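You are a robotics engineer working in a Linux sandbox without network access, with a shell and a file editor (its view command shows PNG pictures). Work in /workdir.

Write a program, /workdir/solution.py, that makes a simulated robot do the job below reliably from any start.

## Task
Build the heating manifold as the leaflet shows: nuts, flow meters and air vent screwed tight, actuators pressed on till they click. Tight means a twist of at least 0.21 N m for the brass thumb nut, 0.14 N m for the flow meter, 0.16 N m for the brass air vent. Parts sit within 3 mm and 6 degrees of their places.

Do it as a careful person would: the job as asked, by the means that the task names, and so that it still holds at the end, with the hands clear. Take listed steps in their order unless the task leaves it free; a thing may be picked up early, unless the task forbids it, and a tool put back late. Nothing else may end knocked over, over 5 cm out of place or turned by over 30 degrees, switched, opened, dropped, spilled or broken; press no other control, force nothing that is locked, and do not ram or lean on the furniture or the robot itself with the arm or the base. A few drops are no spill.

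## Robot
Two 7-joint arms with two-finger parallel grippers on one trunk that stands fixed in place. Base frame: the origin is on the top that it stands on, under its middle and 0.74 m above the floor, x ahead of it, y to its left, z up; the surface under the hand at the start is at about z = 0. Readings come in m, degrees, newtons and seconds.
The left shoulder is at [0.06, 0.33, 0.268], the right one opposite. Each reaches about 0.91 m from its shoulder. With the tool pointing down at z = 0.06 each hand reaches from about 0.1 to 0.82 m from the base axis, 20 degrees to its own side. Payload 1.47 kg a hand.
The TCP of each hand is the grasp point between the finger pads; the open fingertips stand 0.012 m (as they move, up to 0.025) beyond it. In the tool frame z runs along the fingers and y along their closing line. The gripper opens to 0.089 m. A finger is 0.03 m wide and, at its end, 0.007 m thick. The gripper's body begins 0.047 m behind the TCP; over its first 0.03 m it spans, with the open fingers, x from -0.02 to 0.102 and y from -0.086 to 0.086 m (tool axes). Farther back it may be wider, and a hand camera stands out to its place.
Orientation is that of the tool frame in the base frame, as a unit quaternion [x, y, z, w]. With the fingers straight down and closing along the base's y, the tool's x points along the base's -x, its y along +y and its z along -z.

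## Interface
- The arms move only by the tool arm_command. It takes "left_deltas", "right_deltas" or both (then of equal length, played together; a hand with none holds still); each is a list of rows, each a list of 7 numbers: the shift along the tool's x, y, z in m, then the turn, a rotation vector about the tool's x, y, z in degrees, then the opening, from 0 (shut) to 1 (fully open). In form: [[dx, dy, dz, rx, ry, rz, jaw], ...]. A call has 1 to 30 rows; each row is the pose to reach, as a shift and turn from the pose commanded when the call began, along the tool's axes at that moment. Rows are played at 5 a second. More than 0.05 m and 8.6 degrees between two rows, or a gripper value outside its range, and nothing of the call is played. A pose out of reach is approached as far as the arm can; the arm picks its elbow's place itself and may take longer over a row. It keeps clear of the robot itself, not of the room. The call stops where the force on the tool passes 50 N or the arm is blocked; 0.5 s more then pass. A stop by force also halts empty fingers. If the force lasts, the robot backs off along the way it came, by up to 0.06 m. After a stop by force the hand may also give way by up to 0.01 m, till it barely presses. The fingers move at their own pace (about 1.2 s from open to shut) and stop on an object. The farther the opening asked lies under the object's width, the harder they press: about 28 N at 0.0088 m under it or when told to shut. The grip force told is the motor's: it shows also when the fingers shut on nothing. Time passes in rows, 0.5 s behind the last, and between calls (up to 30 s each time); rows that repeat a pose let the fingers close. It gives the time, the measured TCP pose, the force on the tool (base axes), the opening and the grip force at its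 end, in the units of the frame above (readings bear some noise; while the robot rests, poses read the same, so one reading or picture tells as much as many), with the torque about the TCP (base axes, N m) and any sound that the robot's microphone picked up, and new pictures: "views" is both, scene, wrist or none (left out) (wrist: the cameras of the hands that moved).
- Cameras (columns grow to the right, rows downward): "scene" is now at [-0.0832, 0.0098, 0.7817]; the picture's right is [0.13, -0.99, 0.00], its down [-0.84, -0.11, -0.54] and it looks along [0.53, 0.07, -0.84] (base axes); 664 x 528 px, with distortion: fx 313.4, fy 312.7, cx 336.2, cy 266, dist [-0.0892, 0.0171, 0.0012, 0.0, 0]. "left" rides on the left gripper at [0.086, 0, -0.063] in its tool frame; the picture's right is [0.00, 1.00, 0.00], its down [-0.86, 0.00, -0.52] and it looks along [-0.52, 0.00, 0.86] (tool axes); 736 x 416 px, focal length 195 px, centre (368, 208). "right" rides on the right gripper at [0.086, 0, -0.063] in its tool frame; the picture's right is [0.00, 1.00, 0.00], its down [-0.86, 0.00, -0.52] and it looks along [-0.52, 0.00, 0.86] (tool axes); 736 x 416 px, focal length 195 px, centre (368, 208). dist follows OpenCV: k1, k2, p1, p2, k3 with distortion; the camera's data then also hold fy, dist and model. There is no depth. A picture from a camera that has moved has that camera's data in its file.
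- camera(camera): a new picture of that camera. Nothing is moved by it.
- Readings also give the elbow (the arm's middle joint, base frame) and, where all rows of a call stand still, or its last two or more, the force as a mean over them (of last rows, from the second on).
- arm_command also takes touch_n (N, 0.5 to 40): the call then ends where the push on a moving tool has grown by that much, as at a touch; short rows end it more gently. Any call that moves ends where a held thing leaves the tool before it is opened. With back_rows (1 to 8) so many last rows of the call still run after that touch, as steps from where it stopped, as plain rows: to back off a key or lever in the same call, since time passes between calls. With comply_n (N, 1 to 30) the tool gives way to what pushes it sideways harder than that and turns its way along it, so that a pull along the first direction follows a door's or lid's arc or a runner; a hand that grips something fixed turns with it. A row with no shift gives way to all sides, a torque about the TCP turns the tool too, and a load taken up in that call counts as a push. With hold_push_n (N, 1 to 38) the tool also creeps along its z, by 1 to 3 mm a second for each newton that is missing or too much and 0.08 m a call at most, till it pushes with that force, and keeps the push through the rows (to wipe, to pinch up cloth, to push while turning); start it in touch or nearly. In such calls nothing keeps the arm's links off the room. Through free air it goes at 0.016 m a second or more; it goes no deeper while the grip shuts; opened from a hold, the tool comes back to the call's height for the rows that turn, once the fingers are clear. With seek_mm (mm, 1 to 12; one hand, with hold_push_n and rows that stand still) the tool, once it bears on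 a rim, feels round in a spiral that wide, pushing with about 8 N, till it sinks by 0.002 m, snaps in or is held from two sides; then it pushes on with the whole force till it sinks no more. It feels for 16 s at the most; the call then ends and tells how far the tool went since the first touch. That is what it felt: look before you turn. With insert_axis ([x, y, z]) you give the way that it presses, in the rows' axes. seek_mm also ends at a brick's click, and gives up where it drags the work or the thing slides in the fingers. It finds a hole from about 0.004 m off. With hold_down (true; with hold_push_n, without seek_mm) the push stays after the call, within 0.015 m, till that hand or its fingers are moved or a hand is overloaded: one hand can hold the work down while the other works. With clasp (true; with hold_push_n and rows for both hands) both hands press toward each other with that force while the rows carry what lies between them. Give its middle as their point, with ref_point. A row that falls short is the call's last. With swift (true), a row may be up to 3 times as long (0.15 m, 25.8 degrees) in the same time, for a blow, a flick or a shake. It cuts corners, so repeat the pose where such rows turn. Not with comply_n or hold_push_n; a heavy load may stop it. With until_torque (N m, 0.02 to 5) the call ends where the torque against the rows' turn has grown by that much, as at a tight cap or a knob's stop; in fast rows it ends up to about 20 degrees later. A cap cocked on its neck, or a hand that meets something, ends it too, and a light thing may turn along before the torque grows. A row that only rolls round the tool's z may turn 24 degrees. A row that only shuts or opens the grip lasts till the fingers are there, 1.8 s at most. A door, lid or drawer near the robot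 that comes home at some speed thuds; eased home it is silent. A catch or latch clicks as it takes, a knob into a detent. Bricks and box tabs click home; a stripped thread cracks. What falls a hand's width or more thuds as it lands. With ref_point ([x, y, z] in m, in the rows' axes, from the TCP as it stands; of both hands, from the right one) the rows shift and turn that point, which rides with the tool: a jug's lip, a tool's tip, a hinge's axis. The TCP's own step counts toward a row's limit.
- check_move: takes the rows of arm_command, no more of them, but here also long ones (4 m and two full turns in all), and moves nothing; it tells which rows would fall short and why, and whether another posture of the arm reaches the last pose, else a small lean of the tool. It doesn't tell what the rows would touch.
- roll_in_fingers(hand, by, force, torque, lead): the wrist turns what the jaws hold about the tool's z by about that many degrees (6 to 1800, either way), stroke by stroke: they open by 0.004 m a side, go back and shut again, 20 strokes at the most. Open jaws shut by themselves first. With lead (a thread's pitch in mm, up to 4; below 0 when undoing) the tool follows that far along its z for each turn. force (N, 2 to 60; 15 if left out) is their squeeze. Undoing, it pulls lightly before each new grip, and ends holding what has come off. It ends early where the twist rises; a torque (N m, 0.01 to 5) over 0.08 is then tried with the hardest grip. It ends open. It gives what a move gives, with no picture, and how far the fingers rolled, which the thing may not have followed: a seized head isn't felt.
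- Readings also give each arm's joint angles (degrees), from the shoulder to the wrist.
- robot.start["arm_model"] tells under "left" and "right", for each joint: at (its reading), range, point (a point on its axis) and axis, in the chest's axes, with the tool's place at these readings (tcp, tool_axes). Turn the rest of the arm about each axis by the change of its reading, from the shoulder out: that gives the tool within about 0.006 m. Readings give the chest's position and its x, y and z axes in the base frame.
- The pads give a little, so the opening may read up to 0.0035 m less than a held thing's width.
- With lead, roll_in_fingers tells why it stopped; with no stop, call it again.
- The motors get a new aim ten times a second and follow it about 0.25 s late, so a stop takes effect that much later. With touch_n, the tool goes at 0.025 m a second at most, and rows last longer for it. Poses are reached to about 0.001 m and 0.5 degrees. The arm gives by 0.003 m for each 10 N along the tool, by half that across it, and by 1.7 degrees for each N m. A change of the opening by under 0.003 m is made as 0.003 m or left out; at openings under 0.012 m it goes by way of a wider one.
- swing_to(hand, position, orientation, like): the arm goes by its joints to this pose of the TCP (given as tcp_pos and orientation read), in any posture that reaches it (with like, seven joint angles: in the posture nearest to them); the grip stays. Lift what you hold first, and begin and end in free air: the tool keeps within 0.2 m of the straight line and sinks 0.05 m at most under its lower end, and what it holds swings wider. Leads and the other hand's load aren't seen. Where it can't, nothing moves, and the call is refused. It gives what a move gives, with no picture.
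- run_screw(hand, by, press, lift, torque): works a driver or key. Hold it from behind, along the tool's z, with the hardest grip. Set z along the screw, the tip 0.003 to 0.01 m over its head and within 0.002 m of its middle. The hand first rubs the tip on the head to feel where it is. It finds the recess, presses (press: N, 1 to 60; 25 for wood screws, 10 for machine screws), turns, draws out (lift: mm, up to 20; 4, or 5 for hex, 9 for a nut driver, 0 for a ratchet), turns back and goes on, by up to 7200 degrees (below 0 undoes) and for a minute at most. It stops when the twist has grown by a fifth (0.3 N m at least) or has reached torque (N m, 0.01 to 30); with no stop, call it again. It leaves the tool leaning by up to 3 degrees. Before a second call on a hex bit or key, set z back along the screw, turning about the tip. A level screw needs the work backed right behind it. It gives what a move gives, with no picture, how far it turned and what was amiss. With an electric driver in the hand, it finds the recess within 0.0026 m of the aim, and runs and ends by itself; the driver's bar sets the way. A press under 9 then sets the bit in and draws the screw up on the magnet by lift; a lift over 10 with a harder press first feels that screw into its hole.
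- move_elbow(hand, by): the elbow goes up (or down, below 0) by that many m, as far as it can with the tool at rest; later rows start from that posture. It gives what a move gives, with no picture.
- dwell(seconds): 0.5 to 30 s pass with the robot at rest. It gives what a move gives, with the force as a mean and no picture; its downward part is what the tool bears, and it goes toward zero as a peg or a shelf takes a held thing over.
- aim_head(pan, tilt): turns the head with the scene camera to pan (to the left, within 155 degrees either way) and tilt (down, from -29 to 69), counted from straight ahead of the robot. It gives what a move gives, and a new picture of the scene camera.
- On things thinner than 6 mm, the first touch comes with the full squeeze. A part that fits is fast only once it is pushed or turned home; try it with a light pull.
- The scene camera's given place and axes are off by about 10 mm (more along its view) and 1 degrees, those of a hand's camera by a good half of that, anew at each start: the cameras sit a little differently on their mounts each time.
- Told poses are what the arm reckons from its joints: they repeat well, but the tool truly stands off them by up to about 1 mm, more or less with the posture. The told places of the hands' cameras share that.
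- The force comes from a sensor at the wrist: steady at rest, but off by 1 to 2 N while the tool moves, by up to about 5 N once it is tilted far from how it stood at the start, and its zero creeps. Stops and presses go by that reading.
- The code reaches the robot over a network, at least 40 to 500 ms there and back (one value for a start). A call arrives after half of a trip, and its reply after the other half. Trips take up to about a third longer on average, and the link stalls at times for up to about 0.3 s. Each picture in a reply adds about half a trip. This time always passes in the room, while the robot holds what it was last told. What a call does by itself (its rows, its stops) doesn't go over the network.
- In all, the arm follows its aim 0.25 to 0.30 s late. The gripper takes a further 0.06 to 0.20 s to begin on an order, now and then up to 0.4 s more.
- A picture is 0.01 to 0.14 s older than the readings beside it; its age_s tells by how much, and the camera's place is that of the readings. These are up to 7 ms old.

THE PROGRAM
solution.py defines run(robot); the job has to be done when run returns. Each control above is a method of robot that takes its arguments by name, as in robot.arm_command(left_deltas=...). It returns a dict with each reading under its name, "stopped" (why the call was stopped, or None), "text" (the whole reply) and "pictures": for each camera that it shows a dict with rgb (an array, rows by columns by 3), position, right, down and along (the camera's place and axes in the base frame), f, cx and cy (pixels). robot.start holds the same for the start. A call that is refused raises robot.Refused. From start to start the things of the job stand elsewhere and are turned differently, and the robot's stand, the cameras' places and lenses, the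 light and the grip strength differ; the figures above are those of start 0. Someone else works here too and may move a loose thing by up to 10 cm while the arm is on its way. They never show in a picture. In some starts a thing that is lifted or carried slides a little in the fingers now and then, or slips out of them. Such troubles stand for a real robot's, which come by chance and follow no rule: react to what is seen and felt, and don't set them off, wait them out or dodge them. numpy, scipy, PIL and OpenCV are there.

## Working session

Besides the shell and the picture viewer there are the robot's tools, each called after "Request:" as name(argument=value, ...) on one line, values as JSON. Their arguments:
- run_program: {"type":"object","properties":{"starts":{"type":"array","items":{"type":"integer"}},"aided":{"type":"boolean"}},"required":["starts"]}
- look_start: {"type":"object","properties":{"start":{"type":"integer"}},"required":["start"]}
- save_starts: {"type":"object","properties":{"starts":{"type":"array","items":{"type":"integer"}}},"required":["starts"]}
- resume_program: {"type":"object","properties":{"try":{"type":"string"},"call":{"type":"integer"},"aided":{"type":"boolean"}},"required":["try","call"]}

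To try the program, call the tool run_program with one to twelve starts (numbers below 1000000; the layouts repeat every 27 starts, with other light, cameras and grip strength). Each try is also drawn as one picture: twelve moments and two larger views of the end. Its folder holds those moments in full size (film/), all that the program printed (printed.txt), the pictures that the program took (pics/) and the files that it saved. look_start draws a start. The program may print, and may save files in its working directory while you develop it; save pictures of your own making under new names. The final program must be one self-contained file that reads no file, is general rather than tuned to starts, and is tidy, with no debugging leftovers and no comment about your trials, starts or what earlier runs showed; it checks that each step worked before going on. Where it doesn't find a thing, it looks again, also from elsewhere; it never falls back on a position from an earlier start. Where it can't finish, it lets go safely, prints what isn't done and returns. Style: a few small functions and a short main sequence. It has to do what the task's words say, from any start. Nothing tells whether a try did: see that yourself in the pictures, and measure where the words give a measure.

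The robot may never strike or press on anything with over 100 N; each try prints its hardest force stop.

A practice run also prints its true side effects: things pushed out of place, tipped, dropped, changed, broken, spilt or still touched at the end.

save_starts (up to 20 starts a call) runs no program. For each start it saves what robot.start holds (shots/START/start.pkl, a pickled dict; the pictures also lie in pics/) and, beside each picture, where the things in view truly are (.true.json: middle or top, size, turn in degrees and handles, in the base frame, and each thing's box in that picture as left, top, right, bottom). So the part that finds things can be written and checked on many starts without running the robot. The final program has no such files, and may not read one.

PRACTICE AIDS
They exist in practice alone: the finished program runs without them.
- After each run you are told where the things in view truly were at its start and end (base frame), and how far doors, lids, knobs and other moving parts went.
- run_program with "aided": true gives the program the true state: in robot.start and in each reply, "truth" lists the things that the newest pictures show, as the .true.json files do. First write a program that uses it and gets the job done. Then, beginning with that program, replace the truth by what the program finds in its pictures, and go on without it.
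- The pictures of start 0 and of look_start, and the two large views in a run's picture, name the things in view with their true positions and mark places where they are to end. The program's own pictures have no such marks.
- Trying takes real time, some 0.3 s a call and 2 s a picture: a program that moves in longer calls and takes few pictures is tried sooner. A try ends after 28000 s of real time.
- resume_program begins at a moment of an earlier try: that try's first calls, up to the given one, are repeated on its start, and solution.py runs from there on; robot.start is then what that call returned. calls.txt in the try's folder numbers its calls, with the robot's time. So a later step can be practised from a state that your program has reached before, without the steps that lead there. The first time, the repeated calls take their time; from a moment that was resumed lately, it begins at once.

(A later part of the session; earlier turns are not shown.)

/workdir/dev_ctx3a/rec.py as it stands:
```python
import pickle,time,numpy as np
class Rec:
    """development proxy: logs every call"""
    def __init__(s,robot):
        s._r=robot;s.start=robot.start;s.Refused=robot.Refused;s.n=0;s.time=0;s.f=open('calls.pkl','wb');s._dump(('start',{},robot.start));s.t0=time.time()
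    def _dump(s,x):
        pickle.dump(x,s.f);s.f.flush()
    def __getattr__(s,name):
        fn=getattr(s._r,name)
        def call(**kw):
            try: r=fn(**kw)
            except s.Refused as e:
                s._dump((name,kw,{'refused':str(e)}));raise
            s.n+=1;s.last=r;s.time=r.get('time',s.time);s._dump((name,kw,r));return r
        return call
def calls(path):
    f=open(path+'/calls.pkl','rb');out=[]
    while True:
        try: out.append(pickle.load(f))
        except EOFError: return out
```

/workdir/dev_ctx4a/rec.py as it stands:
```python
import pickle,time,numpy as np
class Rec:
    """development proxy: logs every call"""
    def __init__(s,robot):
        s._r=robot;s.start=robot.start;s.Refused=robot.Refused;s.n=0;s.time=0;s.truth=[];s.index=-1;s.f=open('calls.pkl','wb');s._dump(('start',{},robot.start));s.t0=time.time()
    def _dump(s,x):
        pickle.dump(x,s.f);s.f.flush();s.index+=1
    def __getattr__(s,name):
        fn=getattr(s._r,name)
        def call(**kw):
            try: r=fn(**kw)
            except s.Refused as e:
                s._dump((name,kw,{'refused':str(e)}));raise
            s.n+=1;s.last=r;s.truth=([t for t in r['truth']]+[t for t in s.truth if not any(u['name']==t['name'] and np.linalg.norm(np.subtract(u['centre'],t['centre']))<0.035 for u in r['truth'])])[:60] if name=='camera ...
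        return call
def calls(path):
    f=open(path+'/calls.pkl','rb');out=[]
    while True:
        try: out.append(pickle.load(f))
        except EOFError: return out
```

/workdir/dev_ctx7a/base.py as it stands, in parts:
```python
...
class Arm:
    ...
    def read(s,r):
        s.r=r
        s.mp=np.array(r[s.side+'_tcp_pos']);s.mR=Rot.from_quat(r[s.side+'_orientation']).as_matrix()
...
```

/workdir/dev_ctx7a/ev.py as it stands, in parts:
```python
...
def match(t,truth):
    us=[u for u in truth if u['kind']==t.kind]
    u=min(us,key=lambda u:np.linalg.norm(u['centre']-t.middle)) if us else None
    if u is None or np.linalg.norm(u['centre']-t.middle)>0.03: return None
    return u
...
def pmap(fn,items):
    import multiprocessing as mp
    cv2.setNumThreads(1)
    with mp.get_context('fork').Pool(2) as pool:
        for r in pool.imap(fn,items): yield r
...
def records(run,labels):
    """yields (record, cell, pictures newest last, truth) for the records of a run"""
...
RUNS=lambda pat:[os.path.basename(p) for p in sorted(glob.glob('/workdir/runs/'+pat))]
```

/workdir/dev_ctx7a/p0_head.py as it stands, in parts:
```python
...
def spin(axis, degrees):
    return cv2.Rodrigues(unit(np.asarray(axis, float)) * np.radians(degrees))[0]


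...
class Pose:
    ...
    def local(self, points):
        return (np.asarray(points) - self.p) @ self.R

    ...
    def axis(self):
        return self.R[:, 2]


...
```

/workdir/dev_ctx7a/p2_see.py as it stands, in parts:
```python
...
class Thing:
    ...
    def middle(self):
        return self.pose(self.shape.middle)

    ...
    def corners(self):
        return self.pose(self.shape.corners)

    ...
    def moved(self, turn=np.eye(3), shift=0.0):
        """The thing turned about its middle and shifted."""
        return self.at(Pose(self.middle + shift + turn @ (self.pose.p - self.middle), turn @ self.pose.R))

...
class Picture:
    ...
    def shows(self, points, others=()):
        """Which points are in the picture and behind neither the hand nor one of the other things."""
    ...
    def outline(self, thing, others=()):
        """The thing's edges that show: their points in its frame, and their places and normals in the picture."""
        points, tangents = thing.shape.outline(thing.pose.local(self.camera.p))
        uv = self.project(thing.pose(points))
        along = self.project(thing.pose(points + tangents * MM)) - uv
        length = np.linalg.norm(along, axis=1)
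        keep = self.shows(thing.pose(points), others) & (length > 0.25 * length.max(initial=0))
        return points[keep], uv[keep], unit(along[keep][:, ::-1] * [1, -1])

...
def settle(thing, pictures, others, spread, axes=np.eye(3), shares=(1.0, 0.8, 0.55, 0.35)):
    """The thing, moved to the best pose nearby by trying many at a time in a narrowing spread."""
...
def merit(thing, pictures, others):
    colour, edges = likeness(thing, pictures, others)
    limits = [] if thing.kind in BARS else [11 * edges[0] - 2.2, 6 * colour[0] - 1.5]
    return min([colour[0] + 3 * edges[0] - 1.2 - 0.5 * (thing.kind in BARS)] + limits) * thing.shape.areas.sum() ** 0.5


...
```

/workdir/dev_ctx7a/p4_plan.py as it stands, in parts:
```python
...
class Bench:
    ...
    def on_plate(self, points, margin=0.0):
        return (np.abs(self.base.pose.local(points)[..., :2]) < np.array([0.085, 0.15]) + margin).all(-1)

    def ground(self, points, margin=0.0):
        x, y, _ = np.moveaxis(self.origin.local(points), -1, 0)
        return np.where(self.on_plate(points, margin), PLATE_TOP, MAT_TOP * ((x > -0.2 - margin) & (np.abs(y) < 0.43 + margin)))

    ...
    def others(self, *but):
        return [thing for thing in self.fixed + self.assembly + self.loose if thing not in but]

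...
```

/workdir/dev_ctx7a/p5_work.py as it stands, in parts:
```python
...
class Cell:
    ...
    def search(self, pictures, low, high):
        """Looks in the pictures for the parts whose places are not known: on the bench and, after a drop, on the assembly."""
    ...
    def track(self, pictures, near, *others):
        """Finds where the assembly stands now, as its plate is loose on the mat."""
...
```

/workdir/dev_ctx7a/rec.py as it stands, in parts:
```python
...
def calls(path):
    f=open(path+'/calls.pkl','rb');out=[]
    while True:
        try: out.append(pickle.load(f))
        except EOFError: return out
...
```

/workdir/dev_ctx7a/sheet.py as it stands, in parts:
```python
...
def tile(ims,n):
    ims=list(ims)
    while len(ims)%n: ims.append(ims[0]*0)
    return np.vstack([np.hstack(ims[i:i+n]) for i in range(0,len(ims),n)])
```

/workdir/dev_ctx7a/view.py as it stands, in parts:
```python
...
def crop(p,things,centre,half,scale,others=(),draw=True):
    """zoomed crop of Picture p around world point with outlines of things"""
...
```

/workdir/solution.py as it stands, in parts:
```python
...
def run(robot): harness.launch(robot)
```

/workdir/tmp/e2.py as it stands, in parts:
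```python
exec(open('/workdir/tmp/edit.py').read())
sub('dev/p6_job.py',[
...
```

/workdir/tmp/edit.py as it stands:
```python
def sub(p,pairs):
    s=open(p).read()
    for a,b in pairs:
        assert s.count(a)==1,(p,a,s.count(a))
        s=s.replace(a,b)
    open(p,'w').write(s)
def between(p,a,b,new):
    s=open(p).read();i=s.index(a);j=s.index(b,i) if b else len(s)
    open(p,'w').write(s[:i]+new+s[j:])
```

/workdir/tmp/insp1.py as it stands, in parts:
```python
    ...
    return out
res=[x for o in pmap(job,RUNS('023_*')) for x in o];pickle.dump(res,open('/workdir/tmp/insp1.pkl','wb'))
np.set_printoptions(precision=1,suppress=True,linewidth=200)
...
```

```bash
cd /workdir; sed -n 1,200p runs/024_start151/notes.txt | awk -F'[][ ]' '$2>=55 && $2<=385' | grep -v -E "===|track" | cut -c1-190; grep -n -m1 "hardest" runs/024_start139/calls.txt | cut -c1-200; python3 - <<'EOF'
import sys;sys.path.insert(0,'dev')
import rec
cs=rec.calls('runs/024_start139')
for i,c in enumerate(cs):
    if 'hardest' in c[2].get('text',''): print(i,c[0],{k:v for k,v in c[1].items() if 'deltas' not in k},c[2]['stopped']);break
EOF
```

```text
[57 140s] found blue bar(359,344,49|0){-0.7,0.7,1.8|0} red bar(318,486,46|0){-0.4,0.0,1.9|1} strap(174,196,16|0){-1.3,-0.1,1.2|0} strap(235,68,16|0){-0.9,0.5,0.6|0} actuator(486,-226,29|90) 
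[61 176s] take red bar(318,487,48|0){-0.2,-0.5,0.2|1} left tilt 0 cost 0 fits 1 spare 16
[67 187s] hold red bar(318,486,116|0){-0.1,-0.1,-0.3|1} 1.67 0 32
[69 189s] TROUBLE the red bar slipped
[82 215s] take blue bar(360,343,51|0){-1.7,0.5,-0.1|0} left tilt 0 cost 0 fits 1 spare 16
[88 228s] hold blue bar(359,342,119|0){-2.3,0.2,0.3|0} 1.57 0 32
[92 234s] hold blue bar(314,99,98|0){-0.6,2.9,-0.1|0} 1.65 0 32
[94 238s] poke [0.0,0.0] 0.714 [-0.22,0.67] [-0.2,0.4,-5.6]
[100 245s] inspect blue bar(313,99,61|0){-0.3,1.8,0.2|0} [0.23,0.01,0.33] [-0.1,-0.39,-0.54] [1.74,0.53]
[106 255s] take red bar(306,464,25|90){-0.8,1.9,-0.2|0} left tilt 0 cost 89 fits 0 spare 16
[109 263s] short 0.358 width 58 69
[109 263s] TROUBLE the fingers did not close on the red bar
[121 289s] take red bar(305,464,26|90){-0.4,-0.2,-0.9|0} left tilt 0 cost 97 fits 0 spare 16
[124 297s] short 0.301 width 58.8 69
[124 297s] TROUBLE the fingers did not close on the red bar
[136 317s] take red bar(306,464,26|90){-0.5,-0.0,-1.1|0} left tilt 0 cost 160 fits 0 spare 9
[139 325s] short 0.546 width 58.8 69
[139 325s] TROUBLE the fingers did not close on the red bar
[181 424s] found red bar(306,463,24|90){-0.7,-0.4,1.4|0} strap(234,67,16|0){0.2,1.0,0.8|0} strap(174,197,20|178){-0.5,-0.7,-3.5|-178} actuator(486,-226,29|90) actuator(267,-97,30|90){1.2,0.6
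[187 467s] take red bar(305,462,26|90){-0.4,0.9,-0.7|0} left tilt 28 cost 162 fits 0 spare 16
[190 476s] short 1.05 width 58 69
[190 476s] TROUBLE the fingers did not close on the red bar
[202 496s] take red bar(306,461,25|90){-0.2,1.1,0.0|0} left tilt 0 cost 164 fits 0 spare 9
[205 505s] short 0.458 width 58 69
[205 505s] TROUBLE the fingers did not close on the red bar
[217 530s] take red bar(306,462,26|90){0.2,0.2,-0.9|0} left tilt 28 cost 177 fits 0 spare 9
[223 542s] hold red bar(320,449,89|90){-0.6,-0.4,-0.6|0} 1.86 0.355 66.8
[231 562s] hold red bar(401,-2,239|52){0.5,-1.4,0.3|0} 1.82 0.335 66.8
[231 562s] pass red bar(401,-1,239|52){0.6,-1.7,-0.0|0} -> red bar(402,-3,238|52){0.2,-0.2,0.5|0} [1.81,0.45]
[239 578s] hold red bar(402,-2,238|52){0.3,0.4,0.3|0} 1.73 0.312 32
[244 592s] hold red bar(403,99,98|0){0.0,-1.5,-0.3|0} 1.79 0.313 32
[246 597s] poke [0.0,0.0] -0.108 [0.75,0.78] [-0.1,-0.4,-4.7]
[252 604s] inspect red bar(403,98,61|1){-0.4,-0.3,-0.4|-1} [0.11,-0.08,0.9] [0.12,0.72,-0.2] [1.74,0.58]
[256 609s] inspect red bar(403,98,61|0){-0.5,-0.4,-0.5|0} [0.29,-0.13,0.97] [0.04,0.49,-0.39] [1.76,0.57]
[260 614s] inspect blue bar(313,101,63|1){-0.1,0.2,-1.7|-1} [-2.3,-0.3,2.2] [-0.22,0.51,-0.13] [1.73,0.54]
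[260 614s] TROUBLE the blue bar does not sit on its seat
[271 635s] take blue bar(312,100,61|7){1.3,0.5,-0.1|-7} left tilt 7 cost 8 fits 1 spare 16
[277 647s] hold blue bar(317,99,127|7){-0.5,0.8,1.0|0} 1.78 0 32
[280 650s] hold blue bar(313,98,98|0){-0.3,0.8,0.7|1} 1.77 0 32
[282 655s] poke [0.0,0.0] -1.13 [-0.16,0.1] [0.0,1.6,-5.4]
[288 662s] inspect blue bar(314,98,61|0){-0.7,0.2,0.4|0} [0.54,-0.04,0.04] [-0.1,0.38,0.01] [1.85,0.51]
[292 667s] inspect red bar(404,98,61|0){-0.9,0.3,0.3|0} [0.69,0.19,0.2] [-0.1,0.4,-0.27] [1.69,0.56]
[296 673s] inspect blue bar(314,98,61|0){-0.6,0.1,0.4|0} [0.61,0.06,0.14] [-0.18,0.24,0.14] [1.81,0.5]
[301 680s] take strap(235,67,16|0){-1.0,0.6,0.5|0} left tilt 0 cost 45 fits 1 spare 9
[307 690s] hold strap(235,67,85|0){-0.5,0.3,0.5|0} 1.87 0.355 20.1
[311 697s] hold strap(360,186,123|0){0.3,0.8,0.4|0} 1.91 0.413 20.1
[313 702s] poke [0.0,0.0] -0.532 [0.43,0.48] [-0.4,1.6,0.4]
[319 708s] inspect strap(360,185,79|0){-0.5,1.1,1.2|0} [0.88,-0.76,-1.23] [0.09,-0.25,-0.11] [1.99,0.62]
[324 716s] take strap(173,197,17|180){0.2,-0.7,0.5|-180} left tilt 15 cost 125 fits 0 spare 16
[326 721s] short 13 width 36 20
[326 721s] TROUBLE the fingers did not close on the strap
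[338 737s] take strap(213,154,21|178){-0.1,2.0,-4.1|-178} left tilt 2 cost 82 fits 0 spare 16
[344 747s] hold strap(214,154,89|179){-0.9,2.4,-3.9|-179} 1.68 0.368 20.1
[353 769s] hold strap(270,3,229|90){-0.4,-4.6,1.4|0} 1.64 0.434 20.1
[353 769s] pass strap(270,3,229|90){-0.5,-4.8,1.2|0} -> strap(271,3,230|90){-0.7,-4.5,-0.3|0} [1.72,0.51]
[361 785s] hold strap(271,3,230|90){-0.5,-4.6,0.3|0} 1.91 0.347 20.1
[366 802s] hold strap(357,10,124|0){-1.1,0.3,0.1|175} 1.87 0.157 20.1
[368 805s] poke [0.0,0.0] 32.1 [-0.46,-0.05] [0.1,0.1,-0.7]
[370 807s] poke [1.5,0.0] 32.4 [2.3,0.8] [0.1,0.0,-0.3]
[372 810s] poke [-1.5,0.0] 32.2 [-1.06,-0.75] [0.3,-0.1,0.1]
[374 814s] poke [0.0,1.5] 1.42 [0.3,2.3] [-0.2,0.1,0.3]
[380 821s] inspect strap(358,10,81|0){-1.3,1.1,4.1|180} [0.05,0.8,0.85] [-0.08,-0.45,0.15] [1.98,0.55]
[384 827s] inspect strap(359,185,80|0){0.3,0.5,-0.1|0} [0.05,-1.16,0.05] [0.02,0.25,-0.34] [1.99,0.6]
652 arm_command {'hold_push_n': 18} stopped in row 6 (left hand): the force on the tool passed its limit at 50 N (the readings are from after the stop); the commanded pose is now the measured one
```

```bash
cd /workdir; cat tmp/show.py dev/view.py | head -60
```

```text
"""show.py RUN idx... : tiles pictures of a run (by call number) to tmp/show.png"""
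import sys;sys.path.insert(0,'/workdir/dev')
from rec import calls
import cv2,numpy as np,glob
run=sys.argv[1];want=[int(a) for a in sys.argv[2:]]
cs=calls('/workdir/runs/'+run);k=-1;ims=[]
for n,kw,r in cs:
    k+='refused' not in r
    if k in want and r.get('pictures'):
        for cam,p in r['pictures'].items():
            im=cv2.imread('/workdir/runs/'+run+'/'+p['rgb']);cv2.putText(im,'%d %s'%(k,cam),(5,20),0,0.7,(0,255,255),2);ims.append(im)
while len(ims)%2: ims.append(ims[0]*0)
cv2.imwrite('/workdir/tmp/show.png',np.vstack([np.hstack(ims[i:i+2]) for i in range(0,len(ims),2)]))
import cv2,numpy as np
def crop(p,things,centre,half,scale,others=(),draw=True):
    """zoomed crop of Picture p around world point with outlines of things"""
    c=p.project(np.asarray(centre));M=np.array([[scale,0,(half-c[0])*scale],[0,scale,(half-c[1])*scale]])
    im=cv2.warpAffine(p.rgb[:,:,::-1],M,(int(2*half*scale),)*2,flags=cv2.INTER_CUBIC)
    if draw:
        for t in things:
            _,uv,n=p.outline(t,[o for o in others if o is not t])
            for q in uv@M[:,:2].T+M[:,2]: cv2.circle(im,(int(q[0]*16),int(q[1]*16)),14,(255,0,255),-1,cv2.LINE_AA,4)
    return im
def whole(p,things,scale=1,rows=300,label=True):
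    im=cv2.resize(p.rgb[:rows,:,::-1],None,fx=scale,fy=scale,interpolation=cv2.INTER_CUBIC)
    for t in things:
        _,uv,n=p.outline(t,[o for o in things if o is not t])
        for q in (uv+.5)*scale-.5: cv2.circle(im,(int(q[0]*16),int(q[1]*16)),10,(255,0,255),-1,cv2.LINE_AA,4)
        if len(uv) and label: cv2.putText(im,t.kind[:7],tuple(int(v) for v in uv.min(0)*scale),0,0.4,(0,255,255),1)
    return im
def tile(ims,n):
    ims=list(ims)
    while len(ims)%n: ims.append(ims[0]*0)
    return np.vstack([np.hstack(ims[i:i+n]) for i in range(0,len(ims),n)])
```

```bash
cd /workdir; cat > tmp/strap1.py <<'EOF'
exec(open('/workdir/dev/ev.py').read())
ims=[]
for r,c,t,pics,truth in records('024_start151',('confirm','look')):
    if t.kind=='strap' and r['n'] in (380,319,338):
        for p in pics: ims.append(view.crop(p,[t],t.middle,100,2.4,draw=False))
cv2.imwrite('/workdir/tmp/a.png',view.tile([ims[k] for k in (0,2,4,1,3,5)],3))
EOF
export OMP_NUM_THREADS=1 OPENBLAS_NUM_THREADS=1; python3 tmp/strap1.py
```

```text
(no output)
```

View /workdir/tmp/a.png

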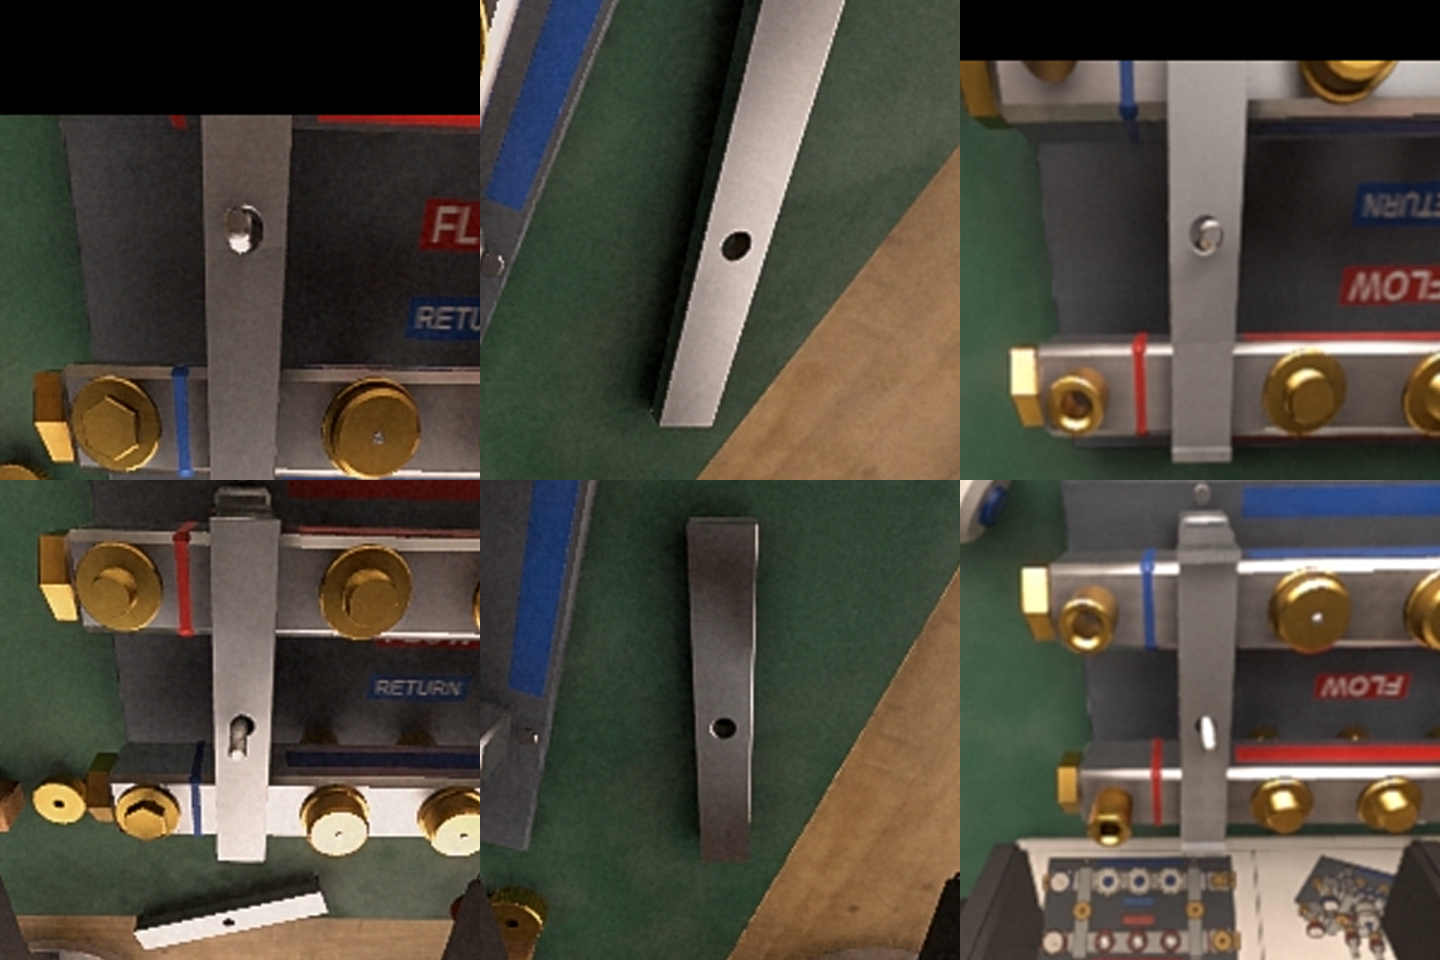

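```bash
cd /workdir; cat > tmp/strap2.py <<'EOF'
exec(open('/workdir/dev/ev.py').read())
def job(run):
    out=[]
    for r,c,t,pics,truth in records(run,('look',)):
        if t.kind!='strap': continue
        b=c.bench;me=min(b.loose,key=lambda x:np.linalg.norm(x.middle-t.middle));known=b.others(me)
        if t.pose.axis[2]<0: t=t.at(t.pose@Pose(Z*.01,spin(X,180)))
        res=[]
        for dz in (0,.005):
            g=t.moved(shift=Z*dz)
            free=fit(settle(g,pics,known,np.array([0.003,0.003,0.002,0.03,0.025,0.035]),g.pose.R),pics,known,spans=(3,2,2))
            res.append(round((free.corners[:,2]-b.ground(free.corners,2*MM*0)).min()/MM,1))
        u=match(free,truth)
        out.append((run[-3:],r['n'],*map(float,res),u and u['tilt'],round(float(merit(free,pics,known)),2)))
    return out
res=[x for o in pmap(job,RUNS('02[34]_*')) for x in o]
print(len(res));print(sorted(res,key=lambda x:x[2])[:8]);print(sorted(res,key=lambda x:x[3])[-8:]);print(np.std([x[2] for x in res]),np.median([x[2] for x in res]))
EOF
export OMP_NUM_THREADS=1 OPENBLAS_NUM_THREADS=1; python3 tmp/strap2.py
python3 - <<'EOF'
import re,glob,numpy as np
rows=[]
for p in sorted(glob.glob('/workdir/runs/02[34]_*')):
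    L=[l for l in open(p+'/notes.txt').read().split('\n')]
    for i,l in enumerate(L[:-4]):
        m=re.search(r'hold (\w+) bar\(\S+\)\{(\S+),(\S+),\S+\|',l)
        if m and 'track' in L[i+1] and 'poke' in L[i+2]:
            b=eval(re.search(r'base (\S+)',L[i+1])[1]);by=b[1]-round(b[1]/50)*50
            pk=eval(L[i+2].split()[5]);
            b2=next((eval(re.search(r'base (\S+)',x)[1]) for x in L[i+3:i+6] if 'track' in x),None)
            rows.append((p[-3:],m[1],float(m[3]),round(by,1),pk[1],b2 and round(b2[1]-round(b2[1]/50)*50,1)))
a=np.array([r[2:5] for r in rows]);print('in-hand, base, arm: mean',a.mean(0).round(2),'sd',a.std(0).round(2),'total sd',a.sum(1).std().round(2), 'inspect base sd',np.std([r[5] for r in rows if r[5] is not None]).round(2))
print([r for r in rows if abs(sum(r[2:5]))>1.6 or max(map(abs,r[2:5]))>1.4])
EOF
```

```text
61
[('136', 96, -4.4, -2.4, 2, 0.23), ('137', 141, -4.1, -3.3, 4, 0.23), ('149', 177, -3.5, -5.0, 180, 0.29), ('153', 152, -3.4, -3.5, 0, 0.21), ('153', 160, -2.7, 4.1, 0, 0.2), ('151', 324, -2.4, -2.7, 0, 0.25), ('138', 201, -2.1, -2.1, 10, 0.24), ('142', 118, -2.0, -2.0, 0, 0.27)]
[('148', 117, 2.4, 3.5, 4, 0.27), ('143', 137, 1.1, 3.7, 5, 0.28), ('153', 160, -2.7, 4.1, 0, 0.2), ('150', 132, 2.4, 4.2, None, -0.19), ('158', 144, 0.8, 4.9, 0, 0.26), ('140', 109, 1.0, 5.1, 0, 0.28), ('137', 120, 4.5, 5.6, 5, 0.26), ('158', 159, 1.9, 5.9, 0, 0.25)]
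1.5766333250832187 -0.7
in-hand, base, arm: mean [ 0.57 -0.08 -0.03] sd [1.55 0.66 0.42] total sd 1.39 inspect base sd 0.76
[('135', 'blue', -3.2, 0.7, 0.59, 0.6), ('136', 'blue', 1.2, 0.1, 0.49, 0.8), ('136', 'red', -2.1, 0.6, -0.24, 0.7), ('141', 'blue', -1.5, 0.1, -0.04, -0.3), ('147', 'blue', 1.8, -0.9, 0.04, -0.2), ('148', 'red', 2.5, -1.0, -0.27, -0.2), ('148', 'blue', 1.6, 0.0, 0.49, -0.5), ('150', 'blue', 2.6, 0.1, -0.62, -0.5), ('150', 'red', 2.2, -0.4, -0.4, -0.7), ('153', 'blue', 2.8, 0.4, 0.03, None), ('156', 'red', 1.7, -0.1, 0.21, 0.3), ('156', 'blue', 1.9, 0.5, -0.12, 0.2), ('137', 'blue', -2.9, 0.3, -0.08, 0.3), ('139', 'blue', 1.5, 0.1, 0.31, 0.3), ('142', 'blue', 2.2, -1.7, -0.87, -0.4), ('142', 'red', 1.9, -0.6, 0.54, -0.8), ('143', 'blue', 1.5, -0.9, -1.02, -1.0), ('143', 'red', 2.1, -0.5, -0.34, -0.3), ('144', 'blue', 3.1, -1.1, -0.38, -1.4), ('146', 'red', 1.5, 0.6, -0.34, 0.7), ('149', 'red', 2.1, -0.2, -0.39, 0.5), ('151', 'blue', 2.9, -0.9, 0.67, -0.8), ('151', 'red', -1.5, -1.7, 0.78, -1.7), ('151', 'blue', 0.8, -1.6, 0.1, -1.9), ('155', 'blue', -2.5, 0.3, 0.06, 0.3), ('157', 'blue', 2.3, -0.6, -0.11, -0.2)]
```

```bash
cd /workdir; cat > tmp/bar1.py <<'EOF'
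exec(open('/workdir/dev/ev.py').read())
def job(run):
    out=[]
    for r,c,t,pics,truth in records(run,('hold',)):
        if t.kind not in BARS or abs(t.pose.R[1,0])<.99 or not c.bench.on_plate(t.middle): continue
        u=match(t,truth);b=c.bench
        if not u: continue
        f=fit(t,pics,[],(0.003,0.0005,0.003,0.003,0.01,0.003),(6,4,3,2,2),t.pose.R)
        c.track(pics,b.base.pose.p+[t.middle[0]-b.base.pose.p[0],0,.046],t)
        by=b.base.pose.p[1]/MM;by-=round(by/50)*50
        out.append((run[-3:],t.kind[0],r['side'][0],(u['centre'][1]-t.middle[1])/MM,(u['centre'][1]-f.middle[1])/MM,by,(u['centre'][2]-t.middle[2])/MM,(u['centre'][2]-f.middle[2])/MM))
    return out
res=[x for o in pmap(job,RUNS('02[34]_*')) for x in o];a=np.array([x[3:] for x in res])
print(len(a),'prior, fit, base, z prior, z fit: mean',a.mean(0).round(2),'sd',a.std(0).round(2),'prior+base',(a[:,0]+a[:,2]).std().round(2),'fit+base',(a[:,1]+a[:,2]).std().round(2),'mix',(a[:,:2].mean(1)+a[:,2]).std().round(2))
print([(x[:3],np.round(x[3:6],1).tolist()) for x in res if abs(x[4]+x[5])>1.3])
EOF
export OMP_NUM_THREADS=1 OPENBLAS_NUM_THREADS=1; python3 tmp/bar1.py
python3 - <<'EOF'
exec(open('/workdir/tmp/edit.py').read())
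sub('/workdir/tmp/strap2.py',[("b.ground(free.corners,2*MM*0)).min()/MM,1))","b.ground(free.corners,-5*MM)).min()/MM,1));ms.append(merit(free,pics,known))"),("res=[]\n        for dz in (0,.005):","res=[];ms=[]\n        for dz in (0,.004,-.004):"),
("*map(float,res),","float(res[int(np.argmax(ms))]),float(res[0]),")])
EOF
python3 tmp/strap2.py
```

```text
52 prior, fit, base, z prior, z fit: mean [ 0.58  0.56 -0.11 -0.14 -0.22] sd [1.53 1.48 0.68 2.83 2.97] prior+base 1.45 fit+base 1.38 mix 1.41
[(('135', 'b', 'l'), [-3.2, -3.2, 0.7]), (('136', 'b', 'l'), [1.2, 1.2, 0.1]), (('136', 'r', 'l'), [-2.1, -2.1, 0.5]), (('141', 'r', 'l'), [0.9, 0.9, 0.7]), (('148', 'r', 'l'), [2.5, 2.5, -1.0]), (('148', 'b', 'l'), [1.6, 1.6, -0.0]), (('153', 'b', 'l'), [2.8, 2.8, 0.4]), (('153', 'b', 'l'), [1.1, 1.1, 0.5]), (('156', 'r', 'l'), [1.7, 1.7, 0.0]), (('156', 'b', 'l'), [1.9, 1.9, 0.5]), (('158', 'r', 'l'), [0.8, 0.8, 0.5]), (('137', 'b', 'r'), [-2.9, -3.5, 0.3]), (('139', 'b', 'l'), [1.5, 1.5, 0.1]), (('142', 'r', 'l'), [1.9, 1.9, -0.6]), (('143', 'r', 'l'), [2.1, 2.1, -0.5]), (('144', 'b', 'l'), [3.1, 3.1, -1.0]), (('146', 'b', 'l'), [-0.1, -0.1, 1.4]), (('146', 'r', 'l'), [1.5, 1.5, 0.6]), (('149', 'r', 'l'), [2.1, 2.1, -0.2]), (('151', 'b', 'l'), [2.9, 2.9, -0.9]), (('151', 'r', 'r'), [-1.5, -1.1, -1.7]), (('155', 'b', 'l'), [-2.5, -1.6, 0.2]), (('157', 'b', 'l'), [2.3, 2.3, -0.7])]
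61
[('149', 177, -5.0, -3.5, 180, 0.29), ('136', 96, -4.4, -4.4, 2, 0.23), ('137', 141, -3.9, -4.1, 4, 0.23), ('153', 152, -3.4, -3.4, 0, 0.21), ('153', 160, -2.0, -2.1, 0, 0.23), ('142', 118, -2.0, -2.0, 0, 0.27), ('150', 97, -1.8, -1.8, 0, 0.24), ('158', 155, -1.8, -1.8, None, -1.06)]
[('139', 139, 1.2, 1.2, 4, 0.27), ('156', 113, 0.3, 1.6, 0, 0.27), ('144', 141, 1.6, 1.6, 4, 0.28), ('150', 137, 1.7, 1.8, 0, 0.27), ('158', 159, 1.9, 1.9, 0, 0.27), ('150', 132, 2.5, 2.5, None, -0.23), ('148', 117, 2.6, 2.6, 4, 0.27), ('137', 120, 1.0, 4.5, 5, 0.27)]
1.557915351317415 -0.6
```

```bash
cd /workdir; python3 - <<'EOF'
exec(open('/workdir/tmp/edit.py').read())
sub('dev/p2_see.py',[('''        length = np.linalg.norm(along, axis=1)
        keep = self.shows(thing.pose(points), others) & (length > 0.25 * length.max(initial=0))
''','''        length = np.linalg.norm(along, axis=1) * self.camera.local(thing.pose(points))[:, 2] / self.focal
        keep = self.shows(thing.pose(points), others) & (length > 0.3 * MM)
''')])
EOF
export OMP_NUM_THREADS=1 OPENBLAS_NUM_THREADS=1; python3 tmp/bar1.py; python3 tmp/strap2.py; sed -i "s/RUNS('023_\*')/RUNS('02[34]_*')/" tmp/insp1.py; python3 tmp/insp1.py | cut -c1-190 | head -18; cat tmp/look1.py
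```

```text
52 prior, fit, base, z prior, z fit: mean [ 0.58  0.56 -0.13 -0.14 -0.29] sd [1.53 1.5  0.65 2.83 2.77] prior+base 1.39 fit+base 1.37 mix 1.36
[(('135', 'b', 'l'), [-1.3, -2.3, 0.6]), (('135', 'b', 'l'), [-3.2, -2.6, 0.7]), (('136', 'r', 'l'), [-2.1, -1.9, 0.5]), (('141', 'r', 'l'), [0.9, 0.6, 0.7]), (('148', 'r', 'l'), [2.5, 3.0, -1.0]), (('150', 'b', 'l'), [2.6, 2.7, -0.1]), (('153', 'b', 'l'), [2.8, 2.7, -0.4]), (('156', 'b', 'l'), [1.9, 2.4, -0.4]), (('137', 'b', 'r'), [-2.9, -3.1, 0.3]), (('139', 'b', 'l'), [1.5, 1.3, 0.1]), (('142', 'b', 'l'), [2.2, 2.0, -0.3]), (('144', 'r', 'l'), [-1.1, -1.0, -0.3]), (('145', 'b', 'l'), [0.6, 1.2, 0.5]), (('145', 'r', 'l'), [0.6, 1.2, 0.7]), (('146', 'b', 'l'), [-0.1, 1.2, 1.2]), (('146', 'r', 'l'), [1.5, 1.3, 0.6]), (('151', 'b', 'l'), [2.9, 2.8, -0.9]), (('151', 'r', 'r'), [-1.5, -1.2, -1.6]), (('155', 'b', 'l'), [-2.5, -2.7, 0.7]), (('157', 'b', 'l'), [2.3, 2.5, -0.6])]
61
[('149', 177, -4.7, -3.8, 180, 0.29), ('136', 96, -4.4, -4.4, 2, 0.23), ('137', 141, -3.6, -4.0, 4, 0.23), ('153', 152, -2.7, -2.7, 0, 0.21), ('158', 155, -2.4, -2.4, None, -1.06), ('153', 160, -2.1, -1.8, 0, 0.24), ('142', 118, -2.0, -2.0, 0, 0.27), ('146', 140, -1.9, -1.9, 4, 0.3)]
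[('144', 141, 0.9, 1.5, 4, 0.29), ('158', 159, 1.8, 1.8, 0, 0.27), ('156', 113, -0.1, 2.0, 0, 0.27), ('143', 137, 1.6, 2.2, 5, 0.29), ('150', 137, 1.7, 2.3, 0, 0.27), ('148', 117, 2.6, 2.6, 4, 0.28), ('150', 132, 3.0, 3.0, None, -0.23), ('137', 120, 0.8, 4.4, 5, 0.27)]
1.4577209205407629 -0.5
red bar 0 37 med [0.3 0.5 1.  0.1 0.  0. ] lo [-1.5 -0.7 -0.4 -0.4 -0.5 -0.5] hi [1.5 1.2 3.3 1.5 1.7 0.4] edge [0.11, 0.43, 0.44] col [0.92, 1.6, 1.63]
blue bar 0 38 med [ 0.1  0.7  1.   0.1 -0.2 -0. ] lo [-2.1 -0.6  0.1 -0.8 -0.9 -0.3] hi [1.2 1.5 2.3 1.8 0.5 0.3] edge [0.43, 0.44, 0.44] col [1.58, 1.59, 1.6]
strap 0 69 med [ 0.4 -0.2 -0.2  0.  -0.2 -0. ] lo [-1.  -2.2 -1.2 -0.6 -0.8 -0.6] hi [1.6 1.8 2.6 0.4 0.3 0.6] edge [0.48, 0.5, 0.52] col [1.92, 1.93, 1.93]
nut 0 20 med [ 0.  -0.  -0.5  0.   0.   0. ] lo [-0.1 -0.7 -1.5 -0.  -0.  -0. ] hi [0.4 0.4 1.  0.  0.  0. ] edge [0.43, 0.45, 0.45] col [1.38, 1.38, 1.47]
nut 5 6 med [-0.1  0.1 -0.2 -0.  -0.   0. ] lo [-0.3 -0.7 -0.9 -0.  -0.   0. ] hi [0.1 0.4 0.9 0.  0.  0. ] edge [0.47, 0.51, 0.54] col [1.55, 1.61, 1.72]
nut 6 38 med [-0.1 -0.1 -0.8  0.   0.   0. ] lo [-0.4 -0.7 -2.1 -0.  -0.  -0. ] hi [0.3 0.6 1.2 0.  0.  0. ] edge [0.42, 0.44, 0.46] col [1.38, 1.54, 1.59]
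meter 0 23 med [-0.1  0.2 -0.9  0.   0.  -0. ] lo [-0.5 -0.2 -2.1 -0.  -0.  -0. ] hi [0.3 0.5 0.7 0.  0.  0. ] edge [0.32, 0.32, 0.33] col [0.82, 0.83, 0.85]
meter 5 60 med [-0.  -0.  -0.2  0.   0.  -0. ] lo [-0.8 -0.6 -1.5 -0.  -0.  -0. ] hi [0.5 0.4 1.  0.  0.  0. ] edge [-0.05, 0.29, 0.3] col [0.66, 0.69, 0.75]
collar 0 93 med [-0.1  0.1 -0.4 -0.  -0.  -0. ] lo [-0.8 -0.7 -1.7 -0.  -0.  -0. ] hi [0.7 0.6 1.6 0.  0.  0. ] edge [0.4, 0.44, 0.46] col [1.67, 1.82, 1.88]
vent 0 6 med [-0.2  0.1  0.1 -0.  -0.  -0. ] lo [-0.4 -0.1 -1.4 -0.  -0.  -0. ] hi [0.3 0.3 0.7 0.  0.  0. ] edge [0.37, 0.4, 0.41] col [1.4, 1.43, 1.61]
vent 5 18 med [-0.2 -0.  -0.6  0.  -0.  -0. ] lo [-0.5 -0.3 -1.9 -0.  -0.  -0. ] hi [0.6 0.3 1.2 0.  0.  0. ] edge [0.33, 0.35, 0.35] col [1.32, 1.41, 1.44]
actuator 0 37 med [ 0.2 -0.  -1.5  0.  -0.   0. ] lo [-1.4 -0.5 -2.5 -0.  -0.  -0. ] hi [ 1.4  0.7 -0.2  0.   0.   0. ] edge [0.46, 0.48, 0.48] col [1.72, 1.74, 1.74]
actuator 2 54 med [ 0.3  0.  -2.3 -0.   0.   0. ] lo [-1.5 -1.  -3.3 -0.  -0.  -0. ] hi [ 1.3  0.6 -0.7  0.   0.   0. ] edge [0.41, 0.45, 0.45] col [1.64, 1.67, 1.73]
red thermometer 0 30 med [ 0.1  0.1 -0.7 -0.   0.   0. ] lo [-0.6 -0.8 -1.4 -0.  -0.  -0. ] hi [ 0.8  0.5 -0.   0.   0.   0. ] edge [0.57, 0.59, 0.6] col [1.96, 1.96, 1.97]
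blue thermometer 0 30 med [-0.1  0.1 -1.  -0.  -0.   0. ] lo [-0.6 -0.8 -1.6 -0.  -0.  -0. ] hi [ 0.5  0.6 -0.1  0.   0.   0. ] edge [0.6, 0.63, 0.63] col [1.94, 1.94, 1.94]
135 70 red bar 0 [ 1.5  0.7  1.1  0.1 -0.1  0.2] [1.8 0.5] [2.3 1.3 0.5 0. ]
135 182 strap 0 [ 1.5 -0.   0.  -0.  -0.4  0.2] [2.  0.6] [ 1.2 -0.9 -0.   0. ]
136 70 blue bar 0 [-0.3  0.5  1.4  0.2 -0.   0.1] [1.7 0.4] [-1.   0.9  0.5  0. ]
import sys
exec(open('/workdir/dev/ev.py').read())
if len(sys.argv)>2: exec(open(sys.argv[2]).read())
def job(run):
    out=[]
    for r,c,t,pics,truth in records(run,('look',)):
        if not re.search(sys.argv[1],t.kind): continue
        b=c.bench;old=min(b.loose,key=lambda o:np.linalg.norm(o.middle-t.middle));others=b.others(old)
        new=polished(old,pics,others,b.ground);u=match(new,truth)
        if u is None: continue
        e,dt,dy=errors(new,u);out.append((run[-3:],r['n'],t.kind,u['tilt'],e,dt,dy,np.ravel(likeness(new,pics,others))))
    return out
import re
d=sum(pmap(job,RUNS(os.environ.get('RUNS','023_*'))),[]);res=collections.defaultdict(list)
for run,n,k,tilt,e,dt,dy,lk in d:
    res[k].append([*e,dt,dy,*lk])
    if np.linalg.norm(e)>4 or abs(dt)>7 or abs(dy)>2.5 or lk[0]<0.6 or lk[1]<0.25: print(run,n,k,tilt,e.round(1),round(dt),round(dy,1),lk.round(2))
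for k,v in res.items():
    v=np.array(v);print('%-16s'%k,len(v),'mean',v.mean(0).round(1),'rms',np.sqrt((v[:,:5]**2).mean(0)).round(1))
```

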